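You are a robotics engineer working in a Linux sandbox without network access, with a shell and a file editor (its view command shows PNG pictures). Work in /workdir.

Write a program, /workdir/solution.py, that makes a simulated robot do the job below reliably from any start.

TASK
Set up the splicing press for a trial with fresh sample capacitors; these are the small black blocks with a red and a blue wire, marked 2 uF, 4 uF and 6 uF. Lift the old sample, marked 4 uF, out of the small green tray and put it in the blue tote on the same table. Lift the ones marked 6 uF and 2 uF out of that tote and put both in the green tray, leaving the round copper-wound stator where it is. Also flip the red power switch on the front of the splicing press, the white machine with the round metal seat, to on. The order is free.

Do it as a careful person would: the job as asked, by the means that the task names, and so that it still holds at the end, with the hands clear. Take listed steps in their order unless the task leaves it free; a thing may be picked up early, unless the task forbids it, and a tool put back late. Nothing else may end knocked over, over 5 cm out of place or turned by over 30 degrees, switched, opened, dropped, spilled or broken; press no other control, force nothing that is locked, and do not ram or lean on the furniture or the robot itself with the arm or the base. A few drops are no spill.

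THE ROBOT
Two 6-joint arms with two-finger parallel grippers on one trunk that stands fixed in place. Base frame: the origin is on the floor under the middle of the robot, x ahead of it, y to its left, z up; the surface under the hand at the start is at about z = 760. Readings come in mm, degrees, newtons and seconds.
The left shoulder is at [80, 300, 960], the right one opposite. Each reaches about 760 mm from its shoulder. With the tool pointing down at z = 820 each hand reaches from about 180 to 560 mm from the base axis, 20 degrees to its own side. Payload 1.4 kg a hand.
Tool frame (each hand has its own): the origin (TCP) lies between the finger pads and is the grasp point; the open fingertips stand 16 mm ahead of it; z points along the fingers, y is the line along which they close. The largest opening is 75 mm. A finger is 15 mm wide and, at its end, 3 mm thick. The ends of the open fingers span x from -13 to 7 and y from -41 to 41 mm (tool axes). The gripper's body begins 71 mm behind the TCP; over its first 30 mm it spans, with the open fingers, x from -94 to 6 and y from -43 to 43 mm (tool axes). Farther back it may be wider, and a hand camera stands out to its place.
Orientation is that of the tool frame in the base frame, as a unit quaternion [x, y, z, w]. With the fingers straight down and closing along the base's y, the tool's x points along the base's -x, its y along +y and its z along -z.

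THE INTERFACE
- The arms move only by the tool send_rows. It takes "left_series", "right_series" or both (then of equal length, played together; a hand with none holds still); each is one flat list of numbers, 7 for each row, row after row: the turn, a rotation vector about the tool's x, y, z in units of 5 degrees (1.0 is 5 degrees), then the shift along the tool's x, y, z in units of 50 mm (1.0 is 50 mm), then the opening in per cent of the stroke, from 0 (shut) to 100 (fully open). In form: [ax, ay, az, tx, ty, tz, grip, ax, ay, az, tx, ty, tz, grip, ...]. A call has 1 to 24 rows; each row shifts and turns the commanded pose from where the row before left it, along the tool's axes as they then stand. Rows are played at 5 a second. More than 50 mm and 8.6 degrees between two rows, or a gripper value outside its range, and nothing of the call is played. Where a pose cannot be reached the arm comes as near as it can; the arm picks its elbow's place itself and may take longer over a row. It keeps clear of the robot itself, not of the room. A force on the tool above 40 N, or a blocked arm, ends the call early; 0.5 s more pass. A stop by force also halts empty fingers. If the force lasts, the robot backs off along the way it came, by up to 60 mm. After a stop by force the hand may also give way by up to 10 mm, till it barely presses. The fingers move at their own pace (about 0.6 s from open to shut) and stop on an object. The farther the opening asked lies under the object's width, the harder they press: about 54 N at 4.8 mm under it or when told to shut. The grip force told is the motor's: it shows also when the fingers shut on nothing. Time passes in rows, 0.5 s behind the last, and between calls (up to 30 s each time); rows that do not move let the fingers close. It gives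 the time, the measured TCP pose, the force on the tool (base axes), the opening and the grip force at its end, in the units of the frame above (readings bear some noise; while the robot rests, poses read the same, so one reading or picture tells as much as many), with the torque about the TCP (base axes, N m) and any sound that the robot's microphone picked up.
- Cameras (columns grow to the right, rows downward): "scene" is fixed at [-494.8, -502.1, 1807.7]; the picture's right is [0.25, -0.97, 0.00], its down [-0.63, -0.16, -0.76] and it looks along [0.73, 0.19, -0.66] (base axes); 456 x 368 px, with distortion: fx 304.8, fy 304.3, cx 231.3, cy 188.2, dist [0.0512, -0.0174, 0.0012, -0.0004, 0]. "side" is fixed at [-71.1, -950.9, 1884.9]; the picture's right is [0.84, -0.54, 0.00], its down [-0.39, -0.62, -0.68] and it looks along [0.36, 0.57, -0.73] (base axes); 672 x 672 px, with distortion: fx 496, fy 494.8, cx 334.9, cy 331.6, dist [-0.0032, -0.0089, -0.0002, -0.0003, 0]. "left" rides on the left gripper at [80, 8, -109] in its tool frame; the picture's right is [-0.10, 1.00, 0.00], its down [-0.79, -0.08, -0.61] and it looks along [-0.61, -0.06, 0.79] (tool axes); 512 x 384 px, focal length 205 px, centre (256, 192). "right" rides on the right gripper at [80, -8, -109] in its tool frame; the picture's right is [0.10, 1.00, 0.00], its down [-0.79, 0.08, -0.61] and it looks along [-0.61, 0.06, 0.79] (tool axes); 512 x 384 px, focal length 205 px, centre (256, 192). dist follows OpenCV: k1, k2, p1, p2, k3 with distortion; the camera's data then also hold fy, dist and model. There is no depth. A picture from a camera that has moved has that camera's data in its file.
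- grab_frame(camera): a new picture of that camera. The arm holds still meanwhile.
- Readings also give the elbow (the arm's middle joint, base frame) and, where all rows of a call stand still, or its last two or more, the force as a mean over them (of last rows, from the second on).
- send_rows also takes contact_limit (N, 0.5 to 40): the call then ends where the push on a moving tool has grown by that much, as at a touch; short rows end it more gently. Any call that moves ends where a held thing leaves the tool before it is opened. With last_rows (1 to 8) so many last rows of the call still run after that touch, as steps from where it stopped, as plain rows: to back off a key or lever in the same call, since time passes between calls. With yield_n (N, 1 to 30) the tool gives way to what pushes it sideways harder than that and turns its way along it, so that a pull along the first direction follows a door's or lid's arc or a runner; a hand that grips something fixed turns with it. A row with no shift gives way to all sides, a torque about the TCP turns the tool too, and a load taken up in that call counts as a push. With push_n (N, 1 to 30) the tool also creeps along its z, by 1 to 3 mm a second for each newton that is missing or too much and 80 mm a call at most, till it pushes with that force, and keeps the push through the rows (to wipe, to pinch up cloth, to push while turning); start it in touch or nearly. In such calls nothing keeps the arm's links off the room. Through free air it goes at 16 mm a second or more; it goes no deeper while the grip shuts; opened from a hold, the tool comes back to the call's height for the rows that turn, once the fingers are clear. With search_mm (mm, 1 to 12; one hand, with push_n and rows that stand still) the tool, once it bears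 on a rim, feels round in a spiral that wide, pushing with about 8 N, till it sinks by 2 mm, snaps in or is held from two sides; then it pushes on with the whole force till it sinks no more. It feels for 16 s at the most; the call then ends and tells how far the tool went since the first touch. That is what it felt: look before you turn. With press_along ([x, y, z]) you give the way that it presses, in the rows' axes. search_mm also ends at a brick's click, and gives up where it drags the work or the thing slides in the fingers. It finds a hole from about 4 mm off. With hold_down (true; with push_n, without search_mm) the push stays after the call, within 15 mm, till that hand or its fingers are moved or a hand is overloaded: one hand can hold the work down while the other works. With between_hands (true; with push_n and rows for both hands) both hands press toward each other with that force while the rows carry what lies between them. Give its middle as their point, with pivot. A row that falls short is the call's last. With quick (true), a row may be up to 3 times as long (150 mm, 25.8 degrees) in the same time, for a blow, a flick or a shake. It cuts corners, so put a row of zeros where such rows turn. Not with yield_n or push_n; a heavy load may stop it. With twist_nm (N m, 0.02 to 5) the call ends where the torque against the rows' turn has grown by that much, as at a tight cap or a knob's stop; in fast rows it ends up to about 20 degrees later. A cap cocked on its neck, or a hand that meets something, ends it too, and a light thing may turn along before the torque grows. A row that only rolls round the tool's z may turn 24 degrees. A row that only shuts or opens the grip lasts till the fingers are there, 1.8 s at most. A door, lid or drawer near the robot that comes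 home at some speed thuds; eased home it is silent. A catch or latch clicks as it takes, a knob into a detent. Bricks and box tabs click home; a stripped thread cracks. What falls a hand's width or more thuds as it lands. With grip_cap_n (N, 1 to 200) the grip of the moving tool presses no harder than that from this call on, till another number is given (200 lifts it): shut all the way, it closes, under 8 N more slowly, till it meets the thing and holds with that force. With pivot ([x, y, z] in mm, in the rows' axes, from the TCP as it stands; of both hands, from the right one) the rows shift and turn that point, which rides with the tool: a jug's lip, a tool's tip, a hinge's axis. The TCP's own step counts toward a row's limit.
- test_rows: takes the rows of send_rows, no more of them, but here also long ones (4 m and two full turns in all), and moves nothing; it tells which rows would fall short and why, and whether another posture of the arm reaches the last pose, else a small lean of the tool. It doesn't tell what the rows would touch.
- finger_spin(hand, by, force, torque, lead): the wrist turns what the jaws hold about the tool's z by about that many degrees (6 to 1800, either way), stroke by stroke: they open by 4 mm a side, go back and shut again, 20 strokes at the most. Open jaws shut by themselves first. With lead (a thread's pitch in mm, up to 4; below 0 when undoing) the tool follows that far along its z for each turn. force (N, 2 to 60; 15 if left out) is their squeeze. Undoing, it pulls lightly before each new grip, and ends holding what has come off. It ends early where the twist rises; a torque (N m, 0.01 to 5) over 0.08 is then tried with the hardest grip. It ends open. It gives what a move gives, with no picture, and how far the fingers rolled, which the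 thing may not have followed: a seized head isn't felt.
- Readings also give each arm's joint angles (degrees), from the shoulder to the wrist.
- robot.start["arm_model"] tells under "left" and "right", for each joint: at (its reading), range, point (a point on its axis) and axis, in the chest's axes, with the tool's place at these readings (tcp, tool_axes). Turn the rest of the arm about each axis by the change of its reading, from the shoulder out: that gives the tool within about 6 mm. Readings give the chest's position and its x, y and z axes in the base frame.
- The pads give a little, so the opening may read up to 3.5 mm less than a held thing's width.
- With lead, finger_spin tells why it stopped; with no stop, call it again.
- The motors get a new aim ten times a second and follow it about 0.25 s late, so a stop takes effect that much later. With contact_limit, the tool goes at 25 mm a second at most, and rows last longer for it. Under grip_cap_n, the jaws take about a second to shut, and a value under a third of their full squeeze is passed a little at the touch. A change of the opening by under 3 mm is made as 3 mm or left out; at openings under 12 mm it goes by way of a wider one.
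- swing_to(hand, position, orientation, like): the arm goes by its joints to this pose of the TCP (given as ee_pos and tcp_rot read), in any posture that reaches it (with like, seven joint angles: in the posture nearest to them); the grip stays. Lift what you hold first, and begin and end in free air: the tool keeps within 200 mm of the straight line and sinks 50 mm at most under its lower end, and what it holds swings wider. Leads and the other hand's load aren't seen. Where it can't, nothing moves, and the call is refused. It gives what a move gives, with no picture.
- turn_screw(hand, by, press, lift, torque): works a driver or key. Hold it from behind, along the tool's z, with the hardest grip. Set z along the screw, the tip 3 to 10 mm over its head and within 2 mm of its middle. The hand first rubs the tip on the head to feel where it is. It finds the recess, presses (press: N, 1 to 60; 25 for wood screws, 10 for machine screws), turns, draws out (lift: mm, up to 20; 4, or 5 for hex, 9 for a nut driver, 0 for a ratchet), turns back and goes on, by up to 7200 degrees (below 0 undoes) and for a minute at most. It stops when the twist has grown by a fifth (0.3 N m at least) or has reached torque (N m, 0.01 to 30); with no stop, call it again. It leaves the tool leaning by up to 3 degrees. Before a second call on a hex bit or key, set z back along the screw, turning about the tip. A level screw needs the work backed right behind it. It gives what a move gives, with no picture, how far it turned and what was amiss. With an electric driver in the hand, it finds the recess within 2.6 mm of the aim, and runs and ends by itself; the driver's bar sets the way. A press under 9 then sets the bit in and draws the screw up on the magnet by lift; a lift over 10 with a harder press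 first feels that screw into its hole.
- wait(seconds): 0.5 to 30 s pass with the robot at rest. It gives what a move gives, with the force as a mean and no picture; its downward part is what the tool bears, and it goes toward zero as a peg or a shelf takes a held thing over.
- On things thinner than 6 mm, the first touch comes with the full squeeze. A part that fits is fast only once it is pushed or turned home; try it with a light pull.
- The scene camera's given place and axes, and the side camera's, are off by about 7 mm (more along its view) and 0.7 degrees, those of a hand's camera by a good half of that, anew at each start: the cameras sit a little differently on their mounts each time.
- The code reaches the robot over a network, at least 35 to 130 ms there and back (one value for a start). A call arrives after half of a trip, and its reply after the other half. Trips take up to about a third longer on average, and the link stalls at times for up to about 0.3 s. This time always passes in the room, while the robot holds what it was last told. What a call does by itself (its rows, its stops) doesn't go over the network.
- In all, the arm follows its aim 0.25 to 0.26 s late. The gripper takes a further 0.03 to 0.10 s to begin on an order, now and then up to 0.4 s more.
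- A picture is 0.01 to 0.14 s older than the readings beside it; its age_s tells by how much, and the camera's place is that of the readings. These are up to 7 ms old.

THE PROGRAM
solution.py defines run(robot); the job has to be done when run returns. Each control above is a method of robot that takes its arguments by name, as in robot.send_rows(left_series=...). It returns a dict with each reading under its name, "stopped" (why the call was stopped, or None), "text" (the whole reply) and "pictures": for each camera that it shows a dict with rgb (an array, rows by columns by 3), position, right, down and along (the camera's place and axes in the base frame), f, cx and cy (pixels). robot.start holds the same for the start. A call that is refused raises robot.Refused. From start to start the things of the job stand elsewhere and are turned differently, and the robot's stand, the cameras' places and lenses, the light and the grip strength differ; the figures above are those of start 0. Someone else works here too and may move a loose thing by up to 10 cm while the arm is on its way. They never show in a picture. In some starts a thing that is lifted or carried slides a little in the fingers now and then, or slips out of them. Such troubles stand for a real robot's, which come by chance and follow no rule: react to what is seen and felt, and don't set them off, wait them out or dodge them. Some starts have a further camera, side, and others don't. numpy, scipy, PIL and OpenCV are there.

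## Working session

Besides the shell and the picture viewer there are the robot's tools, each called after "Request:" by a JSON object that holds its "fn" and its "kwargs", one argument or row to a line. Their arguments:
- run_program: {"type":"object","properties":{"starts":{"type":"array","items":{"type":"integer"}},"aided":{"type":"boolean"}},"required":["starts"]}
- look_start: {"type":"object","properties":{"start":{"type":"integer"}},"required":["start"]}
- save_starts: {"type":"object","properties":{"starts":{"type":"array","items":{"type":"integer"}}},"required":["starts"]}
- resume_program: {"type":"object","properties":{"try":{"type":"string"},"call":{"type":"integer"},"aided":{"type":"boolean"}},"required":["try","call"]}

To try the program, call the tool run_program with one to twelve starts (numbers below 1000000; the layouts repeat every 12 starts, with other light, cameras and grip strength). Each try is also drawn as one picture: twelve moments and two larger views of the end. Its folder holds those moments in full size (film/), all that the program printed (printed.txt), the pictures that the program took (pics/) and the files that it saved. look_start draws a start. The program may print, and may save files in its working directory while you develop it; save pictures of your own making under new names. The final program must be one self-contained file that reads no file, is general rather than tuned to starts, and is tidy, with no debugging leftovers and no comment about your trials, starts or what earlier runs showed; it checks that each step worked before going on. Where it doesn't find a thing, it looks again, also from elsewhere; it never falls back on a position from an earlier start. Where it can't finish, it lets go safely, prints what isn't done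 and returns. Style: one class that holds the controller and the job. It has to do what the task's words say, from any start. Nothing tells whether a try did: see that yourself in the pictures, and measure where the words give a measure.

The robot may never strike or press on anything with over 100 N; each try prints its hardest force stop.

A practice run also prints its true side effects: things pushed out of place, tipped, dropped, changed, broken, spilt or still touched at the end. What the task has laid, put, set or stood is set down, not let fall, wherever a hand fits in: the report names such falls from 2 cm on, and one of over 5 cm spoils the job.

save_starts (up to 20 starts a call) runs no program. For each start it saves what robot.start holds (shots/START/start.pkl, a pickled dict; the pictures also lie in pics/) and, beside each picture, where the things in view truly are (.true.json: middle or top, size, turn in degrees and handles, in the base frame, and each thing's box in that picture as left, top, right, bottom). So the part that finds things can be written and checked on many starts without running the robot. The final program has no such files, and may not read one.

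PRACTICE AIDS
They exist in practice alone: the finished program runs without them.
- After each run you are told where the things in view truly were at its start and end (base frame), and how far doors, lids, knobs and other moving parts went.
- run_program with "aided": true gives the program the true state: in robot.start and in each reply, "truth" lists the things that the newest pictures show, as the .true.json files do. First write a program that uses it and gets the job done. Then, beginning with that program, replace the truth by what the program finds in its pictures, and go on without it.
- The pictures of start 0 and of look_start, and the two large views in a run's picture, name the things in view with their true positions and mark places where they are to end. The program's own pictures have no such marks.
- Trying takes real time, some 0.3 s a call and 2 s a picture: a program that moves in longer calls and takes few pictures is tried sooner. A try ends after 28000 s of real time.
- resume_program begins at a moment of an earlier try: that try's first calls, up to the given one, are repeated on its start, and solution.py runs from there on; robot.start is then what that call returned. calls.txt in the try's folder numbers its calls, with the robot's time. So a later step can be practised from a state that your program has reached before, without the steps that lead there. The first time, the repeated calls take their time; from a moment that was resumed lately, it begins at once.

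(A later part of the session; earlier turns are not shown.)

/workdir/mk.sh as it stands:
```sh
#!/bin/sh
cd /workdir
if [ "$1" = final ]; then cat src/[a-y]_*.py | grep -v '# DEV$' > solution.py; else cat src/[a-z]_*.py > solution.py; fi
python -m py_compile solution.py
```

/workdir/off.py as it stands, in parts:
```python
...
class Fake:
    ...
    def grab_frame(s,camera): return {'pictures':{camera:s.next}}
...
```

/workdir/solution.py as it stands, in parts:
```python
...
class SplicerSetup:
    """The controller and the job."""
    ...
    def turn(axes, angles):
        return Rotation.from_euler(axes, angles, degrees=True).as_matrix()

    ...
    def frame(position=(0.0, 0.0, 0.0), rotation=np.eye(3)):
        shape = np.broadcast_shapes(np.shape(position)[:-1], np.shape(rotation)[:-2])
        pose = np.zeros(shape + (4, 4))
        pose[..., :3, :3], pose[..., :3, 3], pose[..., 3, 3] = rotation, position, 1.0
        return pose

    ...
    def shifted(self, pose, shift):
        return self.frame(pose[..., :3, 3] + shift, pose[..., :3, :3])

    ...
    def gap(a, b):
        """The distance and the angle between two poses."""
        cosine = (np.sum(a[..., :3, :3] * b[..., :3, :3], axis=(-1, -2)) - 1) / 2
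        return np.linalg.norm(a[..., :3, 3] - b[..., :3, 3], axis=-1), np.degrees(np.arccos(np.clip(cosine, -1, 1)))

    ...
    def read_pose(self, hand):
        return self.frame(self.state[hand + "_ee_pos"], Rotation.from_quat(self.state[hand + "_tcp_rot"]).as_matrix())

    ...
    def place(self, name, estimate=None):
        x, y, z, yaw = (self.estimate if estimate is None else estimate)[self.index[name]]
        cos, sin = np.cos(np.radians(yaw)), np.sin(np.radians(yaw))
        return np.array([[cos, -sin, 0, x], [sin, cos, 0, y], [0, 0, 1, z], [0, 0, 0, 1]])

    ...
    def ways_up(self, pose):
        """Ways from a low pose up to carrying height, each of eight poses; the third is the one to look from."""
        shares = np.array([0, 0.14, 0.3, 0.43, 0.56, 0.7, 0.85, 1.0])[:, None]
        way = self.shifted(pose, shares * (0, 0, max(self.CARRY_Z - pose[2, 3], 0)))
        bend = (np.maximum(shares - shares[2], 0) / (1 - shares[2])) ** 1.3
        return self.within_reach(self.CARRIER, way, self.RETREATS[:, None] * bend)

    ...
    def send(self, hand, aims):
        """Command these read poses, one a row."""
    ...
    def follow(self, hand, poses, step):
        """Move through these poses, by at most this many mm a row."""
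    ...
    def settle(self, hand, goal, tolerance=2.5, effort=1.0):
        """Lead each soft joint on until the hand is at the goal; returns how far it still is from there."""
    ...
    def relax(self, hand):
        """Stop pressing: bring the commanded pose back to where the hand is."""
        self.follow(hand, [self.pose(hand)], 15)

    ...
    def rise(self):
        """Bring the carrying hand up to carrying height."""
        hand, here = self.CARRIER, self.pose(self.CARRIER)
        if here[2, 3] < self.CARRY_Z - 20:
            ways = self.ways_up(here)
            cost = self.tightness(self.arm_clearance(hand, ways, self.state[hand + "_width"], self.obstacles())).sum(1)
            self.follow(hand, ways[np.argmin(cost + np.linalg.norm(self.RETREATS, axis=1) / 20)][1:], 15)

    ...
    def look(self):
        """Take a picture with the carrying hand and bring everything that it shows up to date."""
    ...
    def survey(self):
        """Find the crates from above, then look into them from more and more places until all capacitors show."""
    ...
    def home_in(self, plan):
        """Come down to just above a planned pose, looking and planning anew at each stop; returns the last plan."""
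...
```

```bash
cd /workdir && cat src/d_find.py src/z_dev.py
```

```text
    # ---------------------------------------------------------------- finding things

    def crate_candidates(self, name, views):
        """The footprints within the arm's reach that show most of a crate's colour, the best first."""
        length, width, height, _ = self.CRATES[name]
        cell = 8.0
        axis = np.arange(-840, 840.1, cell)
        foot = self.links[self.CARRIER]["foot"]
        x, y = np.meshgrid(foot[0] + axis, foot[1] + axis)
        layers = []
        for z in (self.TABLE + 5, self.TABLE + height - 5):
            points = np.stack([x, y, np.full_like(x, z)], -1)
            looks = np.array([self.seen(view, name, points) for view in views])
            for look, view in zip(looks, views):
                look[self.hidden(view, points.reshape(-1, 3), set(self.CRATES) - {name}).reshape(x.shape)] = np.nan
            weights = np.array([1.0 if "hand" in view else 0.3 for view in views])[:, None, None] * np.isfinite(looks)
            layers.append(np.nansum((looks - 0.45) * weights, 0) / (weights.sum(0) + 0.2))
        evidence = np.minimum(*layers).astype(np.float32)
        half = int(np.hypot(length, width) / 2 / cell) + 3
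        u, v = np.meshgrid(*[cell * np.arange(-half, half + 1)] * 2)
        ranking = []
        for yaw in np.arange(0.0, 180.0, 4.0):
            cos, sin = np.cos(np.radians(yaw)), np.sin(np.radians(yaw))
            outside = np.maximum(np.abs(u * cos + v * sin) - length / 2, np.abs(v * cos - u * sin) - width / 2)
            footprint = np.clip(0.5 - outside / cell, 0, 1) * np.where(outside < -24, 0.4, 1.0)
            score = cv2.filter2D(evidence, -1, footprint / footprint.sum(), borderType=cv2.BORDER_CONSTANT)
            spot = np.argmax(score)
            ranking.append((score.flat[spot], x.flat[spot], y.flat[spot], self.TABLE, yaw))
        candidates = []
        for score, *place in sorted(ranking, reverse=True):
            if score > 0 and all(abs((place[3] - other[3] + 90) % 180 - 90) > 15 for other in candidates):
                candidates.append(place)
        return candidates[:4]

    def search_crate(self, name, views, scene):
        """Find a crate in these pictures: of its last place and the likely ones, the one whose outline fits best."""
        candidates = [self.estimate[self.index[name]]] * (name in self.found) + self.crate_candidates(name, views + [scene])
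        before = best = (self.estimate, self.covariance)
        merit = 12
        for candidate in candidates:
            self.estimate, self.covariance = (each.copy() for each in before)
            self.restart(name, candidate)
            tally = np.zeros(2)
            for view in views:
                self.register(view, [name])
                tally += view["tally"][name]
            self.note("  search", name, np.array(candidate), self.estimate[self.index[name]], tally)  # DEV
            if tally @ (2, -1) > merit:
                merit, best = tally @ (2, -1), (self.estimate, self.covariance)
                if tally[0] > 0.85 * tally[1]:
                    break
        self.estimate, self.covariance = best
        if best is before:
            raise self.Trouble(f"the {name} is not in sight")
        self.found.add(name)

    def stator_points(self, middle):
        return self.cylinder(middle, self.STATOR, 2)

    def find_stator(self, view):
        """Find the round thing in the tote that is rich in copper; keep its last place if it doesn't show."""
        length, width = np.array(self.CRATES["tote"][:2]) - 16
        counts = (int(length / 3), int(width / 3), 1)
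        points = self.apply(self.place("tote"), self.box((0, 0, self.STATOR[2] - 4), (length, width, 0), counts))
        copper = np.nan_to_num(self.seen(view, "copper", points)) * ~self.hidden(view, points, ["tote"])
        density = cv2.GaussianBlur(copper.reshape(counts[:2]), (0, 0), 9, borderType=cv2.BORDER_CONSTANT)
        if density.max() < 0.08:
            return
        middle = np.r_[points[np.argmax(density), :2], self.FLOOR + self.STATOR[2] / 2]
        change, _, tally = self.fit(self.against_ground(view, middle, 65),
                                    [("stator", self.stator_points(middle), "grey", ["tote"])],
                                    lambda shift: (view["pose"], {"stator": self.frame((*shift, 0))}), 100 * np.eye(2))
        if tally["stator"][0] >= 20 or self.stator is None or np.linalg.norm(middle - self.stator) > 35:
            self.stator = middle + (*change, 0)

    def crate_at(self, point, margin=0.0):
        for name in self.found.intersection(self.CRATES):
            local = self.apply(np.linalg.inv(self.place(name)), point)
            if np.all(np.abs(local[..., :2]) < np.array(self.CRATES[name][:2]) / 2 - margin):
                return name
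        return None

    def ground(self, point):
        return self.FLOOR if self.crate_at(point) else self.TABLE

    def block_match(self, view, pose):
        """How much greyer the picture is inside a block's outline than around it, and how much of it shows."""
        _, pixels, normals = self.outline(view, self.apply(pose, self.box((0, 0, 0), self.BLOCK)), self.CRATES)
        if len(pixels) < 16:
            return 0.0, 0.0
        grey, middle = self.colour(view, "grey"), pixels.mean(0)
        inside = self.sample(grey, np.vstack([pixels - 2 * normals, (pixels + middle) / 2]))
        return self.mean(inside) - self.mean(self.sample(grey, pixels + 2.5 * normals), 1.0), len(pixels) / 48

    def fit_block(self, view, pose, spread):
        """Move a block's pose, within this spread of turn and shift, until its outline fits the picture."""
        shapes = [("block", self.box((0, 0, 0), self.BLOCK), "grey", self.CRATES)]
        change, _, tally = self.fit(view, shapes, lambda twist: (view["pose"], {"block": self.twisted(pose, twist)}),
                                    np.diag(np.square(spread)))
        pose = self.twisted(pose, change)
        match, shown = self.block_match(view, pose)
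        return {"pose": pose, "match": match, "shown": shown, "agree": tally["block"][0] / max(tally["block"][1], 1)}

    def block_at(self, view, pixel):
        """The best fitting block round a pixel, in any of the ways in which it can rest."""
        eye, ray = view["pose"][:3, 3], self.ray(view, pixel)
        fits = []
        for rest in self.RESTS:
            lying = self.turn("xy", rest)
            half = np.abs(lying[2]) @ self.BLOCK / 2
            height = self.ground(eye + ray * (self.FLOOR + half - eye[2]) / ray[2]) + half
            poses = [self.frame(eye + ray * (height - eye[2]) / ray[2], self.turn("z", yaw) @ lying)
                     for yaw in range(0, 180, 15)]
            matches = [self.block_match(view, pose)[0] for pose in poses]
            if max(matches) < 0.2:
                break
            for pose in (poses[np.argmax(matches)], poses[np.argmax(matches) - 6]):
                fits.append(self.fit_block(view, pose, (0.3, 0.3, 10, 5, 5, 1.0)))
                fits[-1]["score"] = fits[-1]["match"] + 0.5 * fits[-1]["agree"] - 0.05 * any(rest)
                self.read_mark(view, fits[-1])
                fits[-1]["score"] += 0.2 * fits[-1]["marked"]
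            if any(fit["marked"] and fit["agree"] > 0.7 for fit in fits):
                break
        return max(fits, key=lambda fit: fit["score"], default=None)

    def mark_image(self, digit, blur):
        """The mark as it shows on a block, at two pixels a mm."""
        image = np.zeros((36, 72), np.uint8)
        for stroke in self.STROKES[digit] + self.STROKES["uF"]:
            points = (np.array(stroke) * (1, -1) + (18, 18)) * 2 - 0.5
            cv2.polylines(image, [np.round(16 * points).astype(np.int32)], False, 255, 3, cv2.LINE_AA, 4)
        return cv2.GaussianBlur(image.astype(np.float32), (0, 0), sigmaX=blur[0], sigmaY=blur[1])

    def read_mark(self, view, part):
        """Look for the mark on a block; turn its pose so that it reads upright, and give its number if plain."""
        part.update(marked=False, number=None)
        if part["pose"][2, 2] < 0.7:
            return
        x, y = np.meshgrid(np.arange(-21.75, 22, 0.5), np.arange(22.75, -5, -0.5))
        face = np.stack([x, y, np.full_like(x, self.BLOCK[2] / 2)], -1)
        white = np.where(view["blind"], np.nan, np.min(view["rgb"], axis=-1)).astype(np.float32)
        best = 0.6
        for pose in [part["pose"] @ self.frame(rotation=self.turn("z", yaw)) for yaw in (0, 180)]:
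            pixels = self.project(view, self.apply(pose, face))[0]
            patch = self.sample(white, pixels)
            if np.isnan(patch[10:46, 8:80]).mean() > 0.1:
                continue
            whole = np.isfinite(patch[10:46, 8:36]).all()
            patch = np.nan_to_num(patch, nan=float(np.nanmedian(patch)))
            blur = [0.8 / np.linalg.norm(pixels[0, 0] - other) for other in (pixels[0, 1], pixels[1, 0])]
            marks = {digit: self.mark_image(digit, blur) for digit in (2, 4, 6)}
            scores = np.max([cv2.matchTemplate(patch, mark, cv2.TM_CCOEFF_NORMED) for mark in marks.values()], axis=0)
            if scores.max() > best:
                best = scores.max()
                row, column = np.unravel_index(np.argmax(scores), scores.shape)
                figure = patch[max(row - 1, 0):row + 37, max(column - 1, 0):column + 27]
                ranks = sorted((cv2.matchTemplate(figure, mark[:, :26], cv2.TM_CCOEFF_NORMED).max(), digit)
                               for digit, mark in marks.items())
                plain = whole and max(blur) < 2.6 and ranks[2][0] > 0.75 and 1 - ranks[1][0] > 1.5 * (1 - ranks[2][0])
                part.update(pose=pose, marked=True, number=ranks[2][1] if plain else None)

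    def wire_match(self, view, pose):
        """How plainly a red line runs out of the block where this pose has its wires."""
        points = self.apply(pose, self.box((0, 46, 2), (34, 32, 0), (35, 9, 1)))
        if abs(pose[2, 0]) > 0.7:
            points = self.apply(pose, self.box((0, 46, 0), (34, 32, 0), (35, 9, 1))[:, ::-1])
        redness = self.seen(view, "wire", points)
        block = self.cover(view, self.apply(pose, self.box((0, 0, 0), self.BLOCK)), 1).astype(np.float32)
        redness[self.hidden(view, points, self.CRATES) | (self.sample(block, self.project(view, points)[0]) > 0)] = np.nan
        rows = [row for row in redness.reshape(35, 9).T if np.isfinite(row).mean() > 0.7]
        return float(np.median([np.nanmax(row) - np.nanmedian(row) for row in rows])) if len(rows) > 2 else 0.0

    def black_spots(self, view):
        """Points at the height of a lying block that show as the middle of a black patch of its size."""
        eye = view["pose"][:3, 3]
        black = cv2.morphologyEx((self.colour(view, "black") > 0.5).astype(np.uint8), cv2.MORPH_CLOSE, np.ones((5, 5)))
        depth = cv2.GaussianBlur(cv2.distanceTransform(np.pad(black, 1), cv2.DIST_L2, 5)[1:-1, 1:-1], (0, 0), 2.0)
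        peaks = np.argwhere((depth == cv2.dilate(depth, np.ones((13, 13)))) & (depth > 3))
        disc = self.box((0, 0, 0), (80, 80, 0), (33, 33, 1))
        disc = disc[np.linalg.norm(disc, axis=1) <= 40]
        for row, column in sorted(peaks, key=lambda peak: -depth[tuple(peak)]):
            ray = self.ray(view, (column, row))
            point = eye + ray * (eye[2] - self.FLOOR - self.BLOCK[2] / 2) / max(-ray[2], 1e-3)
            if (8 < depth[row, column] * self.project(view, point)[1] / view["f"] < 40
                    and np.linalg.norm((point - self.links[self.CARRIER]["foot"])[:2]) < 780):
                around, middle = self.against_ground(view, point, 42), point
                for _ in range(4):
                    grey = self.seen(around, "grey", middle + disc) > 0.8
                    middle = middle + grey @ disc / max(grey.sum(), 1)
                yield middle
                if np.linalg.norm(middle - point) > 8:
                    yield point

    def find_parts(self, view):
        """All capacitors that a hand's picture shows."""
        if self.stator is not None:
            view = dict(view, maps={}, blind=view["blind"] | self.cover(view, self.stator_points(self.stator), 2))
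        fits = []
        for point in [*(part["pose"][:3, 3] for part in self.parts), *self.black_spots(view)]:
            if np.isnan(self.seen(view, "black", point[None])) or any(
                    fit["marked"] and np.linalg.norm(point - fit["pose"][:3, 3]) < 28 for fit in fits):
                continue
            part = self.block_at(self.against_ground(view, point, 42), self.project(view, point)[0])
            if part is None or min(part["match"], part["agree"]) < (0.3 if part["marked"] else 0.45):
                continue
            part["wired"] = part["marked"]
            if not part["marked"]:
                ways = [part["pose"], self.twisted(part["pose"], np.array([0, 0, 180.0, 0, 0, 0]))]
                wires = [self.wire_match(view, pose) for pose in ways]
                part.update(pose=ways[np.argmax(wires)], wired=max(wires) > 0.12)
            if part["wired"] or self.crate_at(point):
                distance = self.gap(view["pose"], part["pose"])[0]
                fits.append(dict(part, quality=part["score"] + part["shown"] + 0.3 * part["wired"] - distance / 1000))
        parts = []
        for fit in sorted(fits, key=lambda fit: (fit["marked"], fit["quality"]), reverse=True):
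            if all(self.gap(fit["pose"], part["pose"])[0] > 30 for part in parts):
                parts.append(fit)
        return parts

    def search_press(self, view):
        """Find the panel with a red lever, a green and a black button in a row, and a display above them."""
        rays = {}
        for look in ("red", "green"):
            _, _, stats, middles = cv2.connectedComponentsWithStats((self.colour(view, look) > 0.5).astype(np.uint8))
            rays[look] = [self.ray(view, middle) for middle, stat in zip(middles[1:], stats[1:]) if 10 < stat[4] < 3000]
        lever, button = self.lever(False).mean(0), np.array(self.BUTTONS["green"][0])
        dark = [self.box(self.DISPLAY[0], (76, 0, 12), (9, 1, 3)), self.box(self.BUTTONS["black"][0], (8, 0, 8))]
        light = self.box(self.DISPLAY[0], (128, 0, 66), (9, 1, 2))
        best = (0.45, None)
        for red, green in itertools.product(rays["red"], rays["green"]):
            if not 0.85 < red @ green < 0.998:
                continue
            for yaw in np.degrees(np.arctan2(red[1], red[0])) - 90 + np.arange(-60, 61, 7.5):
                rotation = self.turn("z", yaw)
                pair, span = np.column_stack([-red, green]), rotation @ (button - lever)
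                ranges = np.linalg.lstsq(pair, span, rcond=None)[0]
                if not 120 < ranges[1] < 900 or np.linalg.norm(pair @ ranges - span) > 22:
                    continue
                pose = self.frame(view["pose"][:3, 3] + ranges[1] * green - rotation @ button, rotation)
                display, black, panel = (self.mean(self.seen(view, "dark", self.apply(pose, points)), 0.3)
                                         for points in (*dark, light))
                if 0.7 * display + 0.3 * black - panel > best[0]:
                    best = (0.7 * display + 0.3 * black - panel, (*pose[:3, 3], yaw))
        if best[1] is None:
            return False
        self.found.discard("press")
        self.restart("press", best[1])
        if not self.register(view, ["press"]):
            self.found.add("press")
        return "press" in self.found

    def lever_is_on(self, view):
        """Whether the picture plainly shows the red lever pointing up."""
        red = self.colour(view, "red")
        up, down = (self.cover(view, self.apply(self.place("press"), self.lever(on))) for on in (True, False))
        return self.mean(red[up & ~down]) - self.mean(red[down & ~up]) > 0.25



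# ---- DEV
import pickle, time as _t, traceback
np.set_printoptions(suppress=True, linewidth=200, precision=1)
_LOG = []
def _note(self, *a):
    f = lambda x: "%.1f" % x if isinstance(x, (float, np.floating)) else str(np.array(x, float)).replace("  ", " ") if isinstance(x, (list, np.ndarray)) else str(x)
    _LOG.append("%5.1f " % self.state["clock"] + " ".join(f(x) for x in a))
def _note_view(self, v, sighted):
    n = self.robot.n
    self.note("view", n, v["hand"], v["tool"][:3, 3], {k: t.astype(int).tolist() for k, t in v.get("tally", {}).items()},
              *([self.lever_is_on(v), self.apply(np.linalg.inv(self.place("press")) @ v["tool"], self.FINGERTIP)] if "press" in v.get("tally", {}) else []))
    for p in sighted:
        P = p["pose"]
        self.note("     part", self.apply(P, (0, 26, 0)), "yaw %.0f up %.1f" % (np.degrees(np.arctan2(P[1, 0], P[0, 0])), P[2, 2]), "m%.2f a%.2f s%.2f q%.2f" % (p["match"], p["agree"], p["shown"], p["quality"]), "M" * p["marked"] + "W" * p["wired"], p["number"], p["goal"])
    im = np.array(v["rgb"], np.uint8)
    L = [(self.apply(self.place(k), so), cr, (255, 255, 0)) for k in self.found for _, so, _, cr in self.shapes(k)]
    if "press" in self.found: L += [(self.apply(self.place("press"), self.lever(on)), (), (0, 255, 255)) for on in (0, 1)]
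    if self.stator is not None: L.append((self.stator_points(self.stator), (), (255, 0, 255)))
    for p in self.parts: L += [(self.apply(po, self.box((0, 0, 0), si)), (), (255, 80, 80)) for po, si in self.part_boxes(p["pose"])]
    for so, cr, col in L:
        for u, w in self.outline(v, so, cr)[1]: im[int(round(w)), int(round(u))] = col
    self.robot.k += 1
    cv2.putText(im, str(self.robot.k), (4, 376), 0, 0.8, (255, 255, 0), 2)
    cv2.imwrite("ov%02d.jpg" % self.robot.k, im[..., ::-1], [1, 93])
    _LOG[-1 - len(sighted)] += " #%d" % self.robot.k
SplicerSetup.note, SplicerSetup.note_view = _note, _note_view
class _Rec:
    def __init__(s, r): s.r, s.start, s.Refused, s.n, s.k, s.calls = r, r.start, r.Refused, 0, 0, []
    def __getattr__(s, name):
        def call(**kw):
            out = getattr(s.r, name)(**kw); s.n += 1; s.calls.append((name, kw, out))
            extra = [l for l in out["text"].split("\n") if any(w in l for w in ("sound", "hear", "short", "stopped", "leant"))]
            if extra: _LOG.append("      call %d %s" % (s.n, extra))
            return out
        return call
def run(robot):
    r = _Rec(robot); t = _t.process_time()
    try: SplicerSetup(r).run()
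    except Exception: print(traceback.format_exc()[-900:])
    _LOG.append("cpu %.0f calls %d" % (_t.process_time() - t, r.n))
    open("log.txt", "w").write("\n".join(_LOG) + "\n")
    strip = lambda o: {k: ({c: {a: b for a, b in p.items() if a != "rgb"} for c, p in x.items()} if k == "pictures" else x) for k, x in o.items()}
    pickle.dump((strip(r.start), [(a, b, strip(c)) for a, b, c in r.calls]), open("rec.pkl", "wb"))
    pickle.dump(_SNAPS, open("snaps.pkl", "wb"))
_SNAPS = []
_snap0 = SplicerSetup.snap
def _snap(self, camera):
    bare = lambda p: p and {k: x for k, x in p.items() if k != "view"}
    st = {k: x for k, x in self.__dict__.items() if k not in ("robot", "state", "parts", "held")}
    st.update(parts=[bare(p) for p in self.parts], held=bare(self.held), state={k: x for k, x in self.state.items() if k != "pictures"})
    _SNAPS.append((self.robot.n + 1, camera, traceback.extract_stack()[-2].name, pickle.dumps(st)))
    return _snap0(self, camera)
SplicerSetup.snap = _snap
```

```bash
cd /workdir && cat off.py ed.py t4.py p4.sh ov.py; ls runs shots | head -80
```

```text
from tools import *
import time
from scipy.spatial.transform import Rotation as Rot
np.set_printoptions(suppress=True,linewidth=170,precision=1)
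ns={}; exec(''.join(open(f).read() for f in sorted(glob.glob('src/[a-y]_*.py'))),ns); S=ns['SplicerSetup']
class Fake:
    class Refused(Exception): pass
    def __init__(s,d): s.start=d
    def grab_frame(s,camera): return {'pictures':{camera:s.next}}
def make(s):
    d,t=load(s); f=Fake(d); c=S(f)
    for h in('left','right'): f.next=d['pictures'][h]; c.snap(h)
    return c,d,t
def view(c,p,cam=None,width=0):
    cam=cam or p['camera']; c.robot.next=p
    if cam in('left','right'): c.state[cam+'_width']=width
    return c.snap(cam)
def truth(t):
    o={}
    for n,k in(('tote','blue tote'),('tray','green pass tray')):
        x=[x for x in t if x['name']==k and 'top' in x][0]; o[n]=np.array(x['top'][:2]+[760,x['yaw']])
    sw=thing(t,'splicing press power switch')
    if sw: o['press']=np.array(sw[0]['pivot']+[-135])
    o['caps']=[S.frame(x['centre'],S.turn('z',x['yaw']))@S.frame((0,-26,0)) for x in thing(t,'box capacitor')]
    o['stator']=np.array(thing(t,'unspliced stator')[0]['centre'])
    return o
def perr(c,T,n):
    e=c.estimate[c.index[n]]-T[n]; e[3]=(e[3]+90)%180-90; return e
def draw(c,v,names=(),parts=()):
    im=v['rgb'].copy()
    b=v['blind'].astype(np.uint8); im[(b-cv2.erode(b,np.ones((3,3))))>0]=(255,0,255)
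    L=[(c.apply(c.place(n),so),cr) for n in names for _,so,_,cr in c.shapes(n)]
    if 'press' in names: L.append((c.apply(c.place('press'),c.lever(False)),()))
    for p in parts: L+=[(c.apply(p['pose'],c.box((0,0,0),c.BLOCK)),()),(c.apply(p['pose'],c.box(*c.WIRES)),())]
    for so,cr in L:
        for u,w in c.outline(v,so,cr)[1]: im[int(round(w)),int(round(u))]=(255,255,0)
    return im
def snaps(run):
    """list of (call, camera, caller, controller, picture)"""
    st,calls=pickle.load(open(f'runs/{run}/rec.pkl','rb')); files=[f for f in sorted(glob.glob(f'runs/{run}/pics/*.png')) if '/000_' not in f]
    out=[]
    for (n,cam,who,blob),f in zip(pickle.load(open(f'runs/{run}/snaps.pkl','rb')),files):
        p=dict(calls[n-1][2]['pictures'][cam]); p['rgb']=np.array(Image.open(f).convert('RGB')); assert cam in f
        c=S(Fake(st)); c.__dict__.update(pickle.loads(blob)); c.robot.next=p; out.append((n,cam,who,c))
    return out
S.note=lambda s,*a: None; S.note_view=lambda s,*a: None
import glob
def rep(old,new):
    hits=[f for f in glob.glob('src/*.py') if old in open(f).read()]
    assert len(hits)==1 and open(hits[0]).read().count(old)==1,(hits,old[:80])
    s=open(hits[0]).read(); open(hits[0],'w').write(s.replace(old,new))
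def meth(name,new):
    import re
    for f in glob.glob('src/[a-y]_*.py'):
        s=open(f).read()
        m=re.search(r'(    @staticmethod\n)?    def '+name+r'\(.*?(?=\n    def |\n    @|\n    # ---|\n\ndef |\Z)',s,re.S)
        if m:
            open(f,'w').write(s[:m.start()]+new.strip('\n')+'\n'+('\n' if m.end()==len(s) else '')+s[m.end():] if new.strip() else s[:m.start()]+s[m.end()+1:]); return
    raise KeyError(name)
from off import *
import sys
S.note=lambda s,*a: print('   ',*[np.array(x) if isinstance(x,(list,float)) else x for x in a],end='')
for s in map(int,sys.argv[1:]):
    c,d,t=make(s); T=truth(t); print(s)
    for n in('tote','tray','press'): c.restart(n,T[n]); c.found.add(n)
    c.stator=T['stator']*(1,1,0)+(0,0,789)
    c.parts=[dict(pose=p,goal=g) for p,g in zip(T['caps'],('tote','tray','tray'))]

    for p in list(c.parts):
        t0=time.time()
        try: w=38;way,op,load=c.plan_grasp(p,{},0)
        except S.Trouble as e: print(e); continue
        cl=c.arm_clearance('right',way,op,c.obstacles(p)).min()
        c.parts=[q for q in c.parts if q is not p]; c.held=dict(p,load=load,width=w)
        w2,cost=c.plan_place(c.held,load,p['goal'],0); c.held=None
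        print('      clear %.0f %.0f  t %.1f'%(cl,c.arm_clearance('right',w2,w+14,c.obstacles()).min(),time.time()-t0))
        c.parts.append(dict(pose=w2[0]@load,goal=p['goal']))
export OMP_NUM_THREADS=1 OPENBLAS_NUM_THREADS=1
for s in "0 1 2 19 8" "4 5 6 9 11"; do python t4.py $s > "/tmp/o_$s.txt" 2>&1 & done; wait; cat /tmp/o_*.txt | sed 's/  */ /g; s/\(\.[0-9]\)[0-9]*/\1/g'; rm /tmp/o_*
import sys
from tools import *
ims=[]
for a in sys.argv[1:]:
    if '_' in a: run=a
    else: ims.append(np.array(Image.open(f'runs/{run}/ov{int(a):02d}.jpg')))
mosaic(ims,min(3,len(ims)),'v/a.png')
runs:
002_start0
003_start0
003_start1
003_start11
003_start8
004_start0
006_start0
006_start2
007_start1
007_start11
007_start12
007_start19
007_start2
007_start8
008_start11
008_start12
008_start19
008_start2
009_start100
009_start101
009_start102
009_start104
009_start105
009_start106
009_start107
009_start108
009_start109
009_start110

shots:
0
1
10
11
12
13
14
16
17
18
19
2
20
21
22
23
24
25
28
29
30
4
5
6
8
9
```

```bash
cd /workdir && ls runs/009_start101 runs/009_start101/film | head -70; head -60 runs/009_start101/log.txt | cut -c1-170
```

```text
runs/009_start101:
calls.txt
film
film.png
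log.txt
ov01.jpg
ov02.jpg
ov03.jpg
ov04.jpg
ov05.jpg
ov06.jpg
ov07.jpg
ov08.jpg
ov09.jpg
ov10.jpg
ov100.jpg
ov101.jpg
ov102.jpg
ov103.jpg
ov104.jpg
ov105.jpg
ov106.jpg
ov107.jpg
ov108.jpg
ov109.jpg
ov11.jpg
ov110.jpg
ov111.jpg
ov112.jpg
ov113.jpg
ov114.jpg
ov115.jpg
ov116.jpg
ov117.jpg
ov118.jpg
ov119.jpg
ov12.jpg
ov120.jpg
ov121.jpg
ov122.jpg
ov123.jpg
ov124.jpg
ov125.jpg
ov126.jpg
ov127.jpg
ov13.jpg
ov14.jpg
ov15.jpg
ov16.jpg
ov17.jpg
ov18.jpg
ov19.jpg
ov20.jpg
ov21.jpg
ov22.jpg
ov23.jpg
ov24.jpg
ov25.jpg
ov26.jpg
ov27.jpg
ov28.jpg
ov29.jpg
ov30.jpg
ov31.jpg
ov32.jpg
ov33.jpg
ov34.jpg
ov35.jpg
ov36.jpg
ov37.jpg
  4.0 switch left 1.0 0.0 8.0 90.0
  7.6 view 4 left [ 570.  -39.6 1201.9] {'press': [162, 170]} False [ -7.4 -97.8 -40.8] #1
  8.8 view 6 left [ 593.  -72.8 1215.4] {'press': [134, 140]} False [ -1. -57.9 -26.7] #2
 10.8   settle [ 1.8 -4.3 -6.2] 0.4 [-11.2 10.7 -4.7]
 11.7   settle [-1.8 -0.3 1.4] 0.2 [-6.5 5.9 -2.6]
 11.7 view 9 left [ 624.2 -109. 1209.3] {'press': [131, 138]} False [ -1.6 -8.5 -33.4] #3
 13.6   settle [-5.9 2.6 20.2] 1.9 [-0.2 0.1 -4.1]
 14.6   settle [-4.8 2.1 18.1] 2.5 [ 0.8 -0.2 -4.4]
 15.6   settle [-2.1 0.  2.9] 0.7 [ 0.1 0.3 -3.1]
      call 13 ['heard: click']
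 16.6   settle [-0.6 -1. -0.5] 0.2 [ 9.1 -6.6 1.9]
 16.6 view 14 left [ 616.1 -101.9 1243.6] {'press': [115, 115]} True [ -0.3 -19.4  2.2] #4
 18.1 switch left 1.0 0.0 8.0 90.0
 19.3 view 17 left [ 563.4 -54.9 1204.4] {'press': [165, 170]} True [ 4. -89.9 -37.6] #5
 33.8   search tote [ 235.9 -668.  760.  140. ] [ 250.9 -668.5 760.  139.2] [125. 130.]
 33.8   search tray [ 507.9 -420.  760.  136. ] [ 511.4 -427.6 760.  134.8] [118. 124.]
 33.8 view 27 right [ 268.8 -468.7 1054.1] {'tote': [45, 45], 'tray': [46, 48]} #6
 33.8      part [ 499. -435.  776.6] yaw 132 up 1.0 m0.84 a0.92 s1.00 q2.30 MW None None
 33.8      part [ 278.1 -723.5 776.7] yaw -48 up 1.0 m0.80 a0.88 s1.00 q2.24 MW None None
 33.8      part [ 152.6 -616.9 776.8] yaw -42 up 1.0 m0.80 a0.93 s0.56 q1.70 W None None
 33.8 view 27 right [ 172.4 -542.7 1052.3] {'tote': [54, 56], 'tray': [30, 34]} #7
 33.8      part [ 152.3 -618.4 776.6] yaw -43 up 1.0 m0.77 a0.94 s1.00 q2.34 MW 2 tray
 33.8      part [ 497. -435.1 776.6] yaw 132 up 1.0 m0.82 a0.88 s1.00 q2.22 MW None None
 33.8      part [ 277.3 -725.4 776.9] yaw -49 up 1.0 m0.81 a0.90 s0.81 q1.89 W None None
 33.8 view 27 right [ 318. -359.4 1057.7] {'tote': [28, 28], 'tray': [41, 42]} #8
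 33.8      part [ 502. -437.  776.8] yaw 140 up 1.0 m0.85 a0.94 s0.98 q2.31 MW None None
 33.8 grasp 15.6 [ 0. -20.  0.  0.  0. 30.] [-11.5 -38.3]
 39.2 view 29 right [ 503.6 -457.3 926.8] {'tote': [0, 0], 'tray': [52, 57]} #9
 39.2      part [ 500.7 -435.8 776.4] yaw 137 up 1.0 m0.83 a0.90 s1.00 q2.51 MW 4 tote
 39.2      part [ 328.7 -319.7 773. ] yaw -44 up 1.0 m0.62 a0.63 s0.62 q1.52 W None None
 39.2 grasp 22.7 [ 0. -20.  0.  0.  0. 30.] [-11.7 -38.3]
 43.9   settle [-2.7 0.4 -6.3] 0.6 [-0.1 0.7 1.7]
 44.8   settle [0.6 0.1 0.9] 0.3 [-1.3 -0.2 0.2]
 44.8 view 33 right [ 512.8 -425.6 829. ] {'tote': [0, 0], 'tray': [67, 80]} #10
 44.8      part [ 562.5 -425.6 776.7] yaw 49 up 1.0 m0.51 a0.61 s0.65 q1.26  None None
 44.8 grasp 0.0 [180.  0.  0.  0.  0. 30.] [0. 0.]
 50.1 view 36 right [ 309.8 -344.5 925.8] {'tote': [0, 0], 'tray': [37, 41]} #11
 50.1      part [ 565.4 -458.3 776.6] yaw 138 up 1.0 m0.76 a0.81 s1.00 q2.25 MW 4 tote
 50.1 grasp 0.2 [180.  0.  0.  0.  0. 30.] [0. 0.]
 53.7   settle [-1.2 -0.4 -2.1] 0.4 [ 0.5 -0.3 1.4]
 53.7 view 39 right [ 307.3 -344.3 826.8] {'tote': [0, 0], 'tray': [25, 30]} #12
 53.7      part [ 565.8 -456.3 776.8] yaw 137 up 1.0 m0.83 a0.93 s0.62 q1.56  4 tote
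 53.7 grasp 0.6 [180.  0.  0.  0.  0. 30.] [0. 0.]
 54.9   settle [-0.8 -0.4 -1.5] 0.5 [-3.9 -0.8 0.8]
 56.5   settle [-1.2 0. -2.3] 0.3 [ 0.1 -0.6 1.6]
 57.5   settle [-1.1 -0.6 -0.3] 0.3 [ 0.7 -0.5 0.5]
 58.9 gripped 0.0 40.5
 69.2   search tote [ 254.1 -669.2 760.  139.7] [ 252.8 -667.4 760.1 140. ] [129. 132.]
 69.2   search tray [ 506.8 -421.  760.  135.5] [ 511.2 -425.1 760.  135.3] [114. 121.]
 69.2 view 53 right [ 267.7 -460.3 1059. ] {'tote': [45, 45], 'tray': [45, 48]} #13
 69.2      part [ 567.1 -458.9 776.9] yaw 137 up 1.0 m0.87 a0.92 s1.00 q2.28 MW 4 tote
 69.2      part [ 279.3 -722.7 776.7] yaw -49 up 1.0 m0.82 a0.90 s1.00 q2.26 MW None tray
 69.2      part [ 154.8 -614.9 776.5] yaw -41 up 1.0 m0.74 a0.79 s1.00 q2.20 MW 2 tray
 69.2 view 53 right [ 317.6 -352.1 1057.7] {'tote': [29, 30], 'tray': [41, 41]} #14
 69.2      part [ 570.6 -455.8 777.1] yaw 136 up 1.0 m0.87 a0.96 s0.58 q1.90 MW 4 tote
 69.2 view 53 right [ 172.7 -533.9 1059.4] {'tote': [55, 57], 'tray': [29, 34]} #15
 69.2      part [ 155.8 -617.2 776.7] yaw -43 up 1.0 m0.79 a0.94 s1.00 q2.34 MW 2 tray
 69.2      part [ 566.4 -460.3 776.8] yaw 138 up 1.0 m0.82 a0.88 s1.00 q2.16 MW 4 tote
 69.2      part [ 279.7 -724.  777. ] yaw -47 up 1.0 m0.81 a0.94 s0.69 q1.78 W None tray
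 75.8   search tote [ 254.3 -668.7 760.1 139.4] [ 252.4 -667.2 760.1 139.9] [132. 135.]
```

```bash
cd /workdir && python ov.py 009_start101 9 10 11 13 && cp v/a.png v/b.png; grep -n "view\|part\|grasp" runs/009_start102/log.txt | sed -n 14,60p | cut -c1-150
```

```text
26: 33.0 view 28 right [ 170.6 -542.6 1061.4] {'tote': [65, 68], 'tray': [5, 5]} #8
27: 33.0      part [ 441.5 -632.4 776.9] yaw 39 up 1.0 m0.81 a0.83 s1.00 q2.19 MW None None
28: 33.0      part [ 319.8 -736.2 777. ] yaw 32 up 1.0 m0.84 a1.00 s0.75 q2.07 MW None None
29: 33.0 grasp 14.1 [ 0. -10.  0.  0. -9. 30.] [0. 0.]
30: 38.6 view 30 right [ 486.3 -303.3 924.5] {'tote': [0, 0], 'tray': [65, 69]} #9
31: 38.6      part [ 481.1 -312.7 776.5] yaw 135 up 1.0 m0.84 a0.92 s1.00 q2.53 MW 4 tote
32: 38.6 grasp 15.7 [ 0. -10.  0.  0. -9. 30.] [0. 0.]
34: 42.7 view 33 right [ 488.7 -305.  835.5] {'tote': [0, 0], 'tray': [71, 87]} #10
35: 42.7      part [ 481.3 -313.1 776. ] yaw 135 up 1.0 m0.83 a0.90 s1.00 q2.59 MW 4 tote
36: 42.7 grasp 17.2 [ 0. -10.  0.  0. -9. 30.] [0. 0.]
43: 54.9 view 41 right [ 370.8 -663.4 929.8] {'tote': [41, 41], 'tray': [0, 0]} #11
44: 54.9      part [ 447.1 -630.7 776.5] yaw 37 up 1.0 m0.75 a0.77 s1.00 q2.34 MW 6 tray
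45: 54.9      part [ 325.3 -733.8 776.5] yaw 34 up 1.0 m0.78 a0.90 s0.85 q2.29 MW 2 tray
49: 59.7 view 45 right [ 377.4 -671.7 828.9] {'tote': [22, 22], 'tray': [0, 0]} #12
50: 59.7      part [ 325.4 -734.8 776.2] yaw 36 up 1.0 m0.73 a0.77 s0.92 q2.32 MW 2 tray
51: 59.7      part [ 446.5 -632.9 776.4] yaw 35 up 1.0 m0.74 a0.77 s0.73 q2.13 MW 6 tray
59: 69.6 view 54 right [ 372.8 -661.4 917.4] {'tote': [41, 42], 'tray': [0, 0]} #13
60: 69.6      part [ 372.9 -660.3 776.5] yaw 39 up 1.0 m0.77 a0.90 s1.00 q2.45 MW 4 tote
61: 69.6      part [ 325.5 -733.6 776.4] yaw 33 up 1.0 m0.75 a0.79 s1.00 q2.35 MW 2 tray
62: 69.6      part [ 448.2 -631.9 776.6] yaw 36 up 1.0 m0.78 a0.90 s0.85 q2.29 MW 6 tray
63: 69.6 grasp 12.1 [ 0. -20.  0.  0.  0. 20.] [-1.6 2.6]
64: 71.3 view 56 right [ 332.9 -738.3 923.2] {'tote': [45, 45], 'tray': [0, 0]} #14
65: 71.3      part [ 372.7 -660.  776. ] yaw 40 up 1.0 m0.73 a0.94 s1.00 q2.44 MW 4 tote
66: 71.3      part [ 324.1 -733.6 776.5] yaw 36 up 1.0 m0.71 a0.96 s1.00 q2.43 MW 2 tray
67: 71.3      part [ 448. -629.3 776. ] yaw 34 up 1.0 m0.75 a0.83 s1.00 q2.36 MW 6 tray
68: 71.3 grasp 10.6 [ 0. -20.  0.  0.  0. 30.] [-1.5 2.5]
71: 76.2 view 60 right [ 334.1 -745.5 825.4] {'tote': [20, 20], 'tray': [0, 0]} #15
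72: 76.2      part [ 371.3 -660.9 774.5] yaw 40 up 1.0 m0.73 a0.88 s1.00 q2.49 MW 4 tote
73: 76.2      part [ 449.6 -629.  775. ] yaw 31 up 1.0 m0.73 a0.92 s1.00 q2.45 MW 6 tray
74: 76.2      part [ 340. -791.3 776.2] yaw 36 up 1.0 m0.67 a0.94 s0.67 q1.88 W None None
75: 76.2 grasp 13.8 [ 0. -20.  0.  0.  0. 30.] [-5.  4.3]
76: 80.6 view 63 right [ 455.5 -638.3 924.6] {'tote': [45, 45], 'tray': [0, 0]} #16
77: 80.6      part [ 448.3 -630.2 776.6] yaw 34 up 1.0 m0.72 a0.92 s1.00 q2.42 MW 6 tray
78: 80.6      part [ 373. -658.8 776.2] yaw 38 up 1.0 m0.70 a0.83 s1.00 q2.35 MW 4 tote
79: 80.6      part [ 341.8 -791.8 776.2] yaw 40 up 1.0 m0.73 a0.94 s1.00 q2.35 MW 2 tray
80: 80.6 grasp 8.8 [ 0. -20.  0.  0.  0. 30.] [-4.2 3.7]
83: 84.9 view 67 right [ 459.6 -644.5 824.1] {'tote': [20, 20], 'tray': [0, 0]} #17
84: 84.9      part [ 448.5 -632.6 775.5] yaw 34 up 1.0 m0.72 a0.83 s1.00 q2.46 MW 6 tray
85: 84.9      part [ 374.9 -660.1 775.7] yaw 38 up 1.0 m0.61 a0.58 s1.00 q2.23 MW 4 tote
86: 84.9      part [ 344.8 -792.3 775.8] yaw 37 up 1.0 m0.62 a0.69 s1.00 q2.17 MW 2 tray
87: 84.9 grasp 11.2 [ 0. -20.  0.  0.  0. 30.] [-5.8 5.1]
93: 96.4 view 74 right [ 515.3 -308.8 922.2] {'tote': [0, 0], 'tray': [41, 41]} #18
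97:100.8 view 78 right [ 518.4 -307.4 832.5] {'tote': [0, 0], 'tray': [38, 40]} #19
105:110.5 view 87 right [ 520.5 -305.2 917.7] {'tote': [0, 0], 'tray': [46, 46]} #20
106:110.5      part [ 513.5 -317.2 776.4] yaw 136 up 1.0 m0.80 a0.88 s1.00 q2.49 MW 6 tray
109:116.7 view 94 right [ 264.4 -457.3 1059. ] {'tote': [59, 62], 'tray': [43, 45]} #21
110:116.7      part [ 515.3 -319.1 776.9] yaw 133 up 1.0 m0.85 a0.88 s1.00 q2.27 MW 6 tray
```

View /workdir/v/b.png

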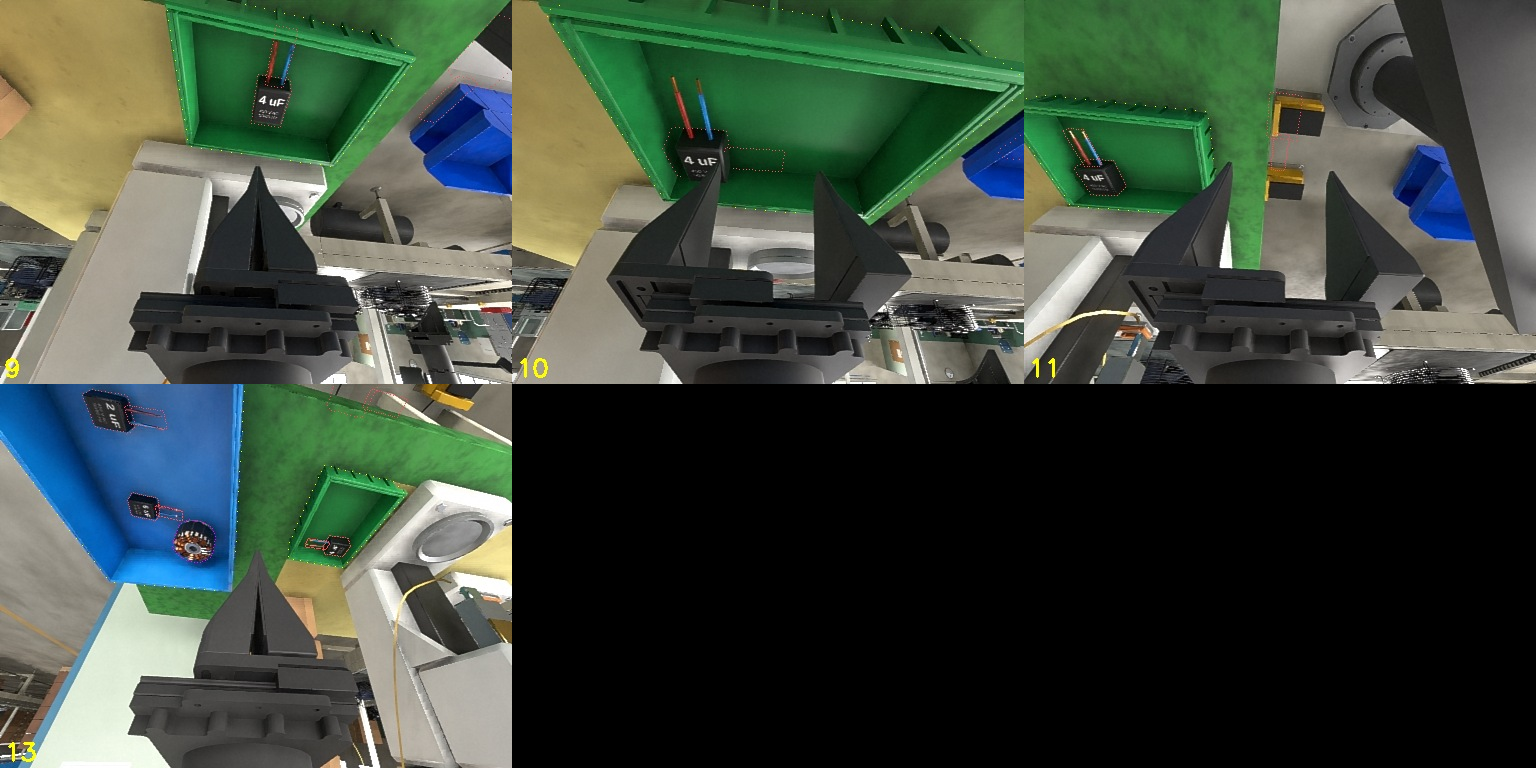

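```bash
cd /workdir && ./mk.sh && cat >> solution.py <<'EOF'

def _exp(self):
    hand="right"
    self.survey()
    def tr():
        r=self.robot.grab_frame(camera="right")
        return [(t["name"][:9],np.array(t.get("centre",t.get("top"))),t.get("yaw"),t.get("tilt")) for t in r.get("truth",[]) if "capac" in t["name"] or "tray" in t["name"]]
    for lead,d,nod in ((6,(35,0),-15),(10,(-35,0),-15),(6,(0,12),-15),(6,(-35,0),0),(14,(35,0),-25)):
        part=min(self.parts,key=lambda p:self.gap(p["pose"],self.place("tray"))[0])
        def plan(resolve):
            part=min(self.parts,key=lambda p:self.gap(p["pose"],self.place("tray"))[0])
            pose=part["pose"]
            yaw=np.degrees(np.arctan2(pose[1,0],pose[0,0]))-90
            yaw=(yaw+90)%180-90
            R=self.turn("ZXY",(yaw,0,180+nod))
            tip=np.array([7.0 if nod<0 else -3,0,16])
            P=self.frame(pose[:3,3]+(0,0,13)-R@tip,R)
            return self.ways_up(P)[4],0.0,pose
        way,_,pose=self.home_in(plan)
        print("before",tr())
        low=self.shifted(way[0],(0,0,6))
        self.follow(hand,[low],10); self.settle(hand,low)
        for i in range(4):
            self.send(hand,[self.shifted(self.aim[hand],(0,0,-(6+lead)/4))])
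            print("   z",(self.pose(hand)-way[0])[:3,3],(self.read_pose(hand)-self.aim[hand])[:3,3],self.state["right_force"])
        D=pose[:3,:2]@d
        self.send(hand,[self.shifted(self.aim[hand],D*s) for s in np.linspace(0,1,8)[1:]])
        print("   dragged",D,(self.pose(hand)-way[0])[:3,3],(self.read_pose(hand)-self.aim[hand])[:3,3],self.state["right_force"])
        self.relax(hand)
        self.rise(); self.look()
        print("after",tr())
SplicerSetup.run=_exp
EOF
```

```text
(no output)
```

Request:
{"fn": "run_program", "kwargs": {
  "starts": [0],
  "aided": true
}}

```text
start 0: the program ran to its end; ended at 82 s after 80 calls; force stops 0; side effects: none; picture: runs/010_start0/film.png
truly, at the start (base frame, mm): box capacitor middle [447.0, -369.0, 777.0], turned 135.0 degrees; blue tote top [275.0, -622.0, 764.0], turned 35.0 degrees; box capacitor middle [332.0, -611.0, 777.0], turned 29.0 degrees; green pass tray top [454.0, -355.0, 764.0], turned 135.0 degrees; box capacitor middle [199.0, -703.0, 777.0], turned 32.0 degrees; splicing press power switch middle [663.0, -76.0, 1238.0], turned to -0.0 degrees (shut 0.0, open 50.0); green pass tray middle [454.0, -355.0, 785.0], turned 135.0 degrees; unspliced stator middle [345.0, -512.0, 792.0], turned 35.0 degrees; crimping ram middle [674.0, -222.0, 1001.0], slid to -0.0 (shut 0.0, open 45.0); tote middle [275.0, -622.0, 815.0], turned 35.0 degrees; zero button middle [573.0, -177.0, 1245.0], slid to -0.0 (shut 0.0, open 4.0)
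truly, at the end (base frame, mm): box capacitor middle [468.0, -373.0, 777.0], turned 135.0 degrees; blue tote top [275.0, -622.0, 764.0], turned 35.0 degrees; box capacitor middle [332.0, -611.0, 777.0], turned 29.0 degrees; green pass tray top [454.0, -355.0, 764.0], turned 135.0 degrees; box capacitor middle [199.0, -703.0, 777.0], turned 32.0 degrees; splicing press power switch middle [663.0, -76.0, 1238.0], turned to -0.0 degrees (shut 0.0, open 50.0); green pass tray middle [454.0, -355.0, 785.0], turned 135.0 degrees; unspliced stator middle [345.0, -512.0, 792.0], turned 35.0 degrees; crimping ram middle [674.0, -222.0, 1001.0], slid to -0.0 (shut 0.0, open 45.0); tote middle [275.0, -622.0, 815.0], turned 35.0 degrees; zero button middle [573.0, -177.0, 1245.0], slid to -0.0 (shut 0.0, open 4.0); splice button middle [623.0, -128.0, 1245.0], slid to -0.0 (shut 0.0, open 4.0)
truly, parts that move: splicing press power switch turns from 0 (shut) to 50 (open) degrees: -0 at the start, -0 to -0 on the way, -0 at the end; crimping ram slides from 0 (shut) to 45 (open) mm: -0 at the start, -0 to -0 on the way, -0 at the end; zero button slides from 0 (shut) to 4 (open) mm: -0 at the start, -0 to -0 on the way, -0 at the end; splice button slides from 0 (shut) to 4 (open) mm: -0 at the start, -0 to -0 on the way, -0 at the end
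array([ 454., -355.,  785.]), 135.0, 0)]
   z [ 0.3 -0.4  3.1] [ 2.4 -1.1  5.5] [0.7, -0.2, 1.8]
   z [ 0.1 -0.4 -1.5] [ 2.2 -1.2  4.9] [-3.7, 0.8, 3.0]
   z [ 0.5 -0.  -2.6] [ 2.6 -0.8  7.8] [-0.7, -0.2, 4.2]
   z [ 0.6 -0.  -3. ] [ 2.7 -0.8 11.4] [-0.8, 0.1, 4.8]
   dragged [ 24.5 -25.    0. ] [ 24.1 -18.5  -2.9] [ 1.4  5.5 11.5] [-5.9, 2.6, 4.6]
after [('box capac', array([ 459., -367.,  777.]), 135.0, 0), ('box capac', array([ 332., -611.,  777.]), 29.0, 0), ('green pas', array([ 454., -355.,  764.]), 135.0, None), ('box capac', array([ 199., -703.,  777.]), 32.0, 0), ('green pas', array([ 454., -355.,  785.]), 135.0, 0)]
before [('box capac', array([ 459., -367.,  777.]), 135.0, 0), ('box capac', array([ 332., -611.,  777.]), 29.0, 0), ('green pas', array([ 454., -355.,  764.]), 135.0, None), ('box capac', array([ 199., -703.,  777.]), 32.0, 0), ('green pas', array([ 454., -355.,  785.]), 135.0, 0)]
   z [ 0.3 -0.   4.4] [ 2.3 -0.7  6.3] [-0.9, -0.1, 1.8]
   z [ 0.4 -0.4  1.4] [ 2.4 -1.1  6.3] [-1.1, 0.0, 1.0]
   z [ 0.6 -0.4 -1.3] [ 2.6 -1.1  6.6] [-0.1, 0.5, 1.5]
   z [ 1.   0.1 -2.6] [ 3.  -0.6  8.3] [1.3, -1.7, 3.8]
   dragged [-8.4 -8.5  0. ] [-0.  -3.2 -2.4] [10.4  4.5  8.4] [3.3, 1.2, 3.5]
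after [('box capac', array([ 459., -367.,  777.]), 135.0, 0), ('box capac', array([ 332., -611.,  777.]), 29.0, 0), ('green pas', array([ 454., -355.,  764.]), 135.0, None), ('box capac', array([ 199., -703.,  777.]), 32.0, 0), ('green pas', array([ 454., -355.,  785.]), 135.0, 0)]
before [('box capac', array([ 459., -367.,  777.]), 135.0, 0), ('box capac', array([ 332., -611.,  777.]), 29.0, 0), ('green pas', array([ 454., -355.,  764.]), 135.0, None), ('box capac', array([ 199., -703.,  777.]), 32.0, 0), ('green pas', array([ 454., -355.,  785.]), 135.0, 0)]
   z [-0.5  0.3  3.6] [ 1.5 -0.8  6. ] [0.8, -0.9, 1.7]
   z [0.1 0.8 1.1] [ 2.1 -0.3  6.5] [-0.1, -0.4, 2.1]
   z [ 0.2  0.8 -2.7] [ 2.2 -0.3  5.7] [0.8, -0.8, 2.4]
   z [ 0.4  0.6 -3.8] [ 2.4 -0.5  7.6] [-0.3, -0.9, 2.3]
   dragged [ 25.2 -24.3   0. ] [ 1.2 -9.5  5.1] [-22.2  13.7  16.5] [-19.2, 3.5, 3.5]
Traceback (most recent call last):
  File "solution.py", line 1482, in run
    try: SplicerSetup(r).run()
         ~~~~~~~~~~~~~~~~~~~^^
  File "solution.py", line 1527, in _exp
    self.rise(); self.look()
                 ~~~~~~~~~^^
  File "solution.py", line 1184, in look
    raise self.Trouble(f"the {missed[0]} is not where it was")
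<run_path>.SplicerSetup.Trouble: the tote is not where it was
```

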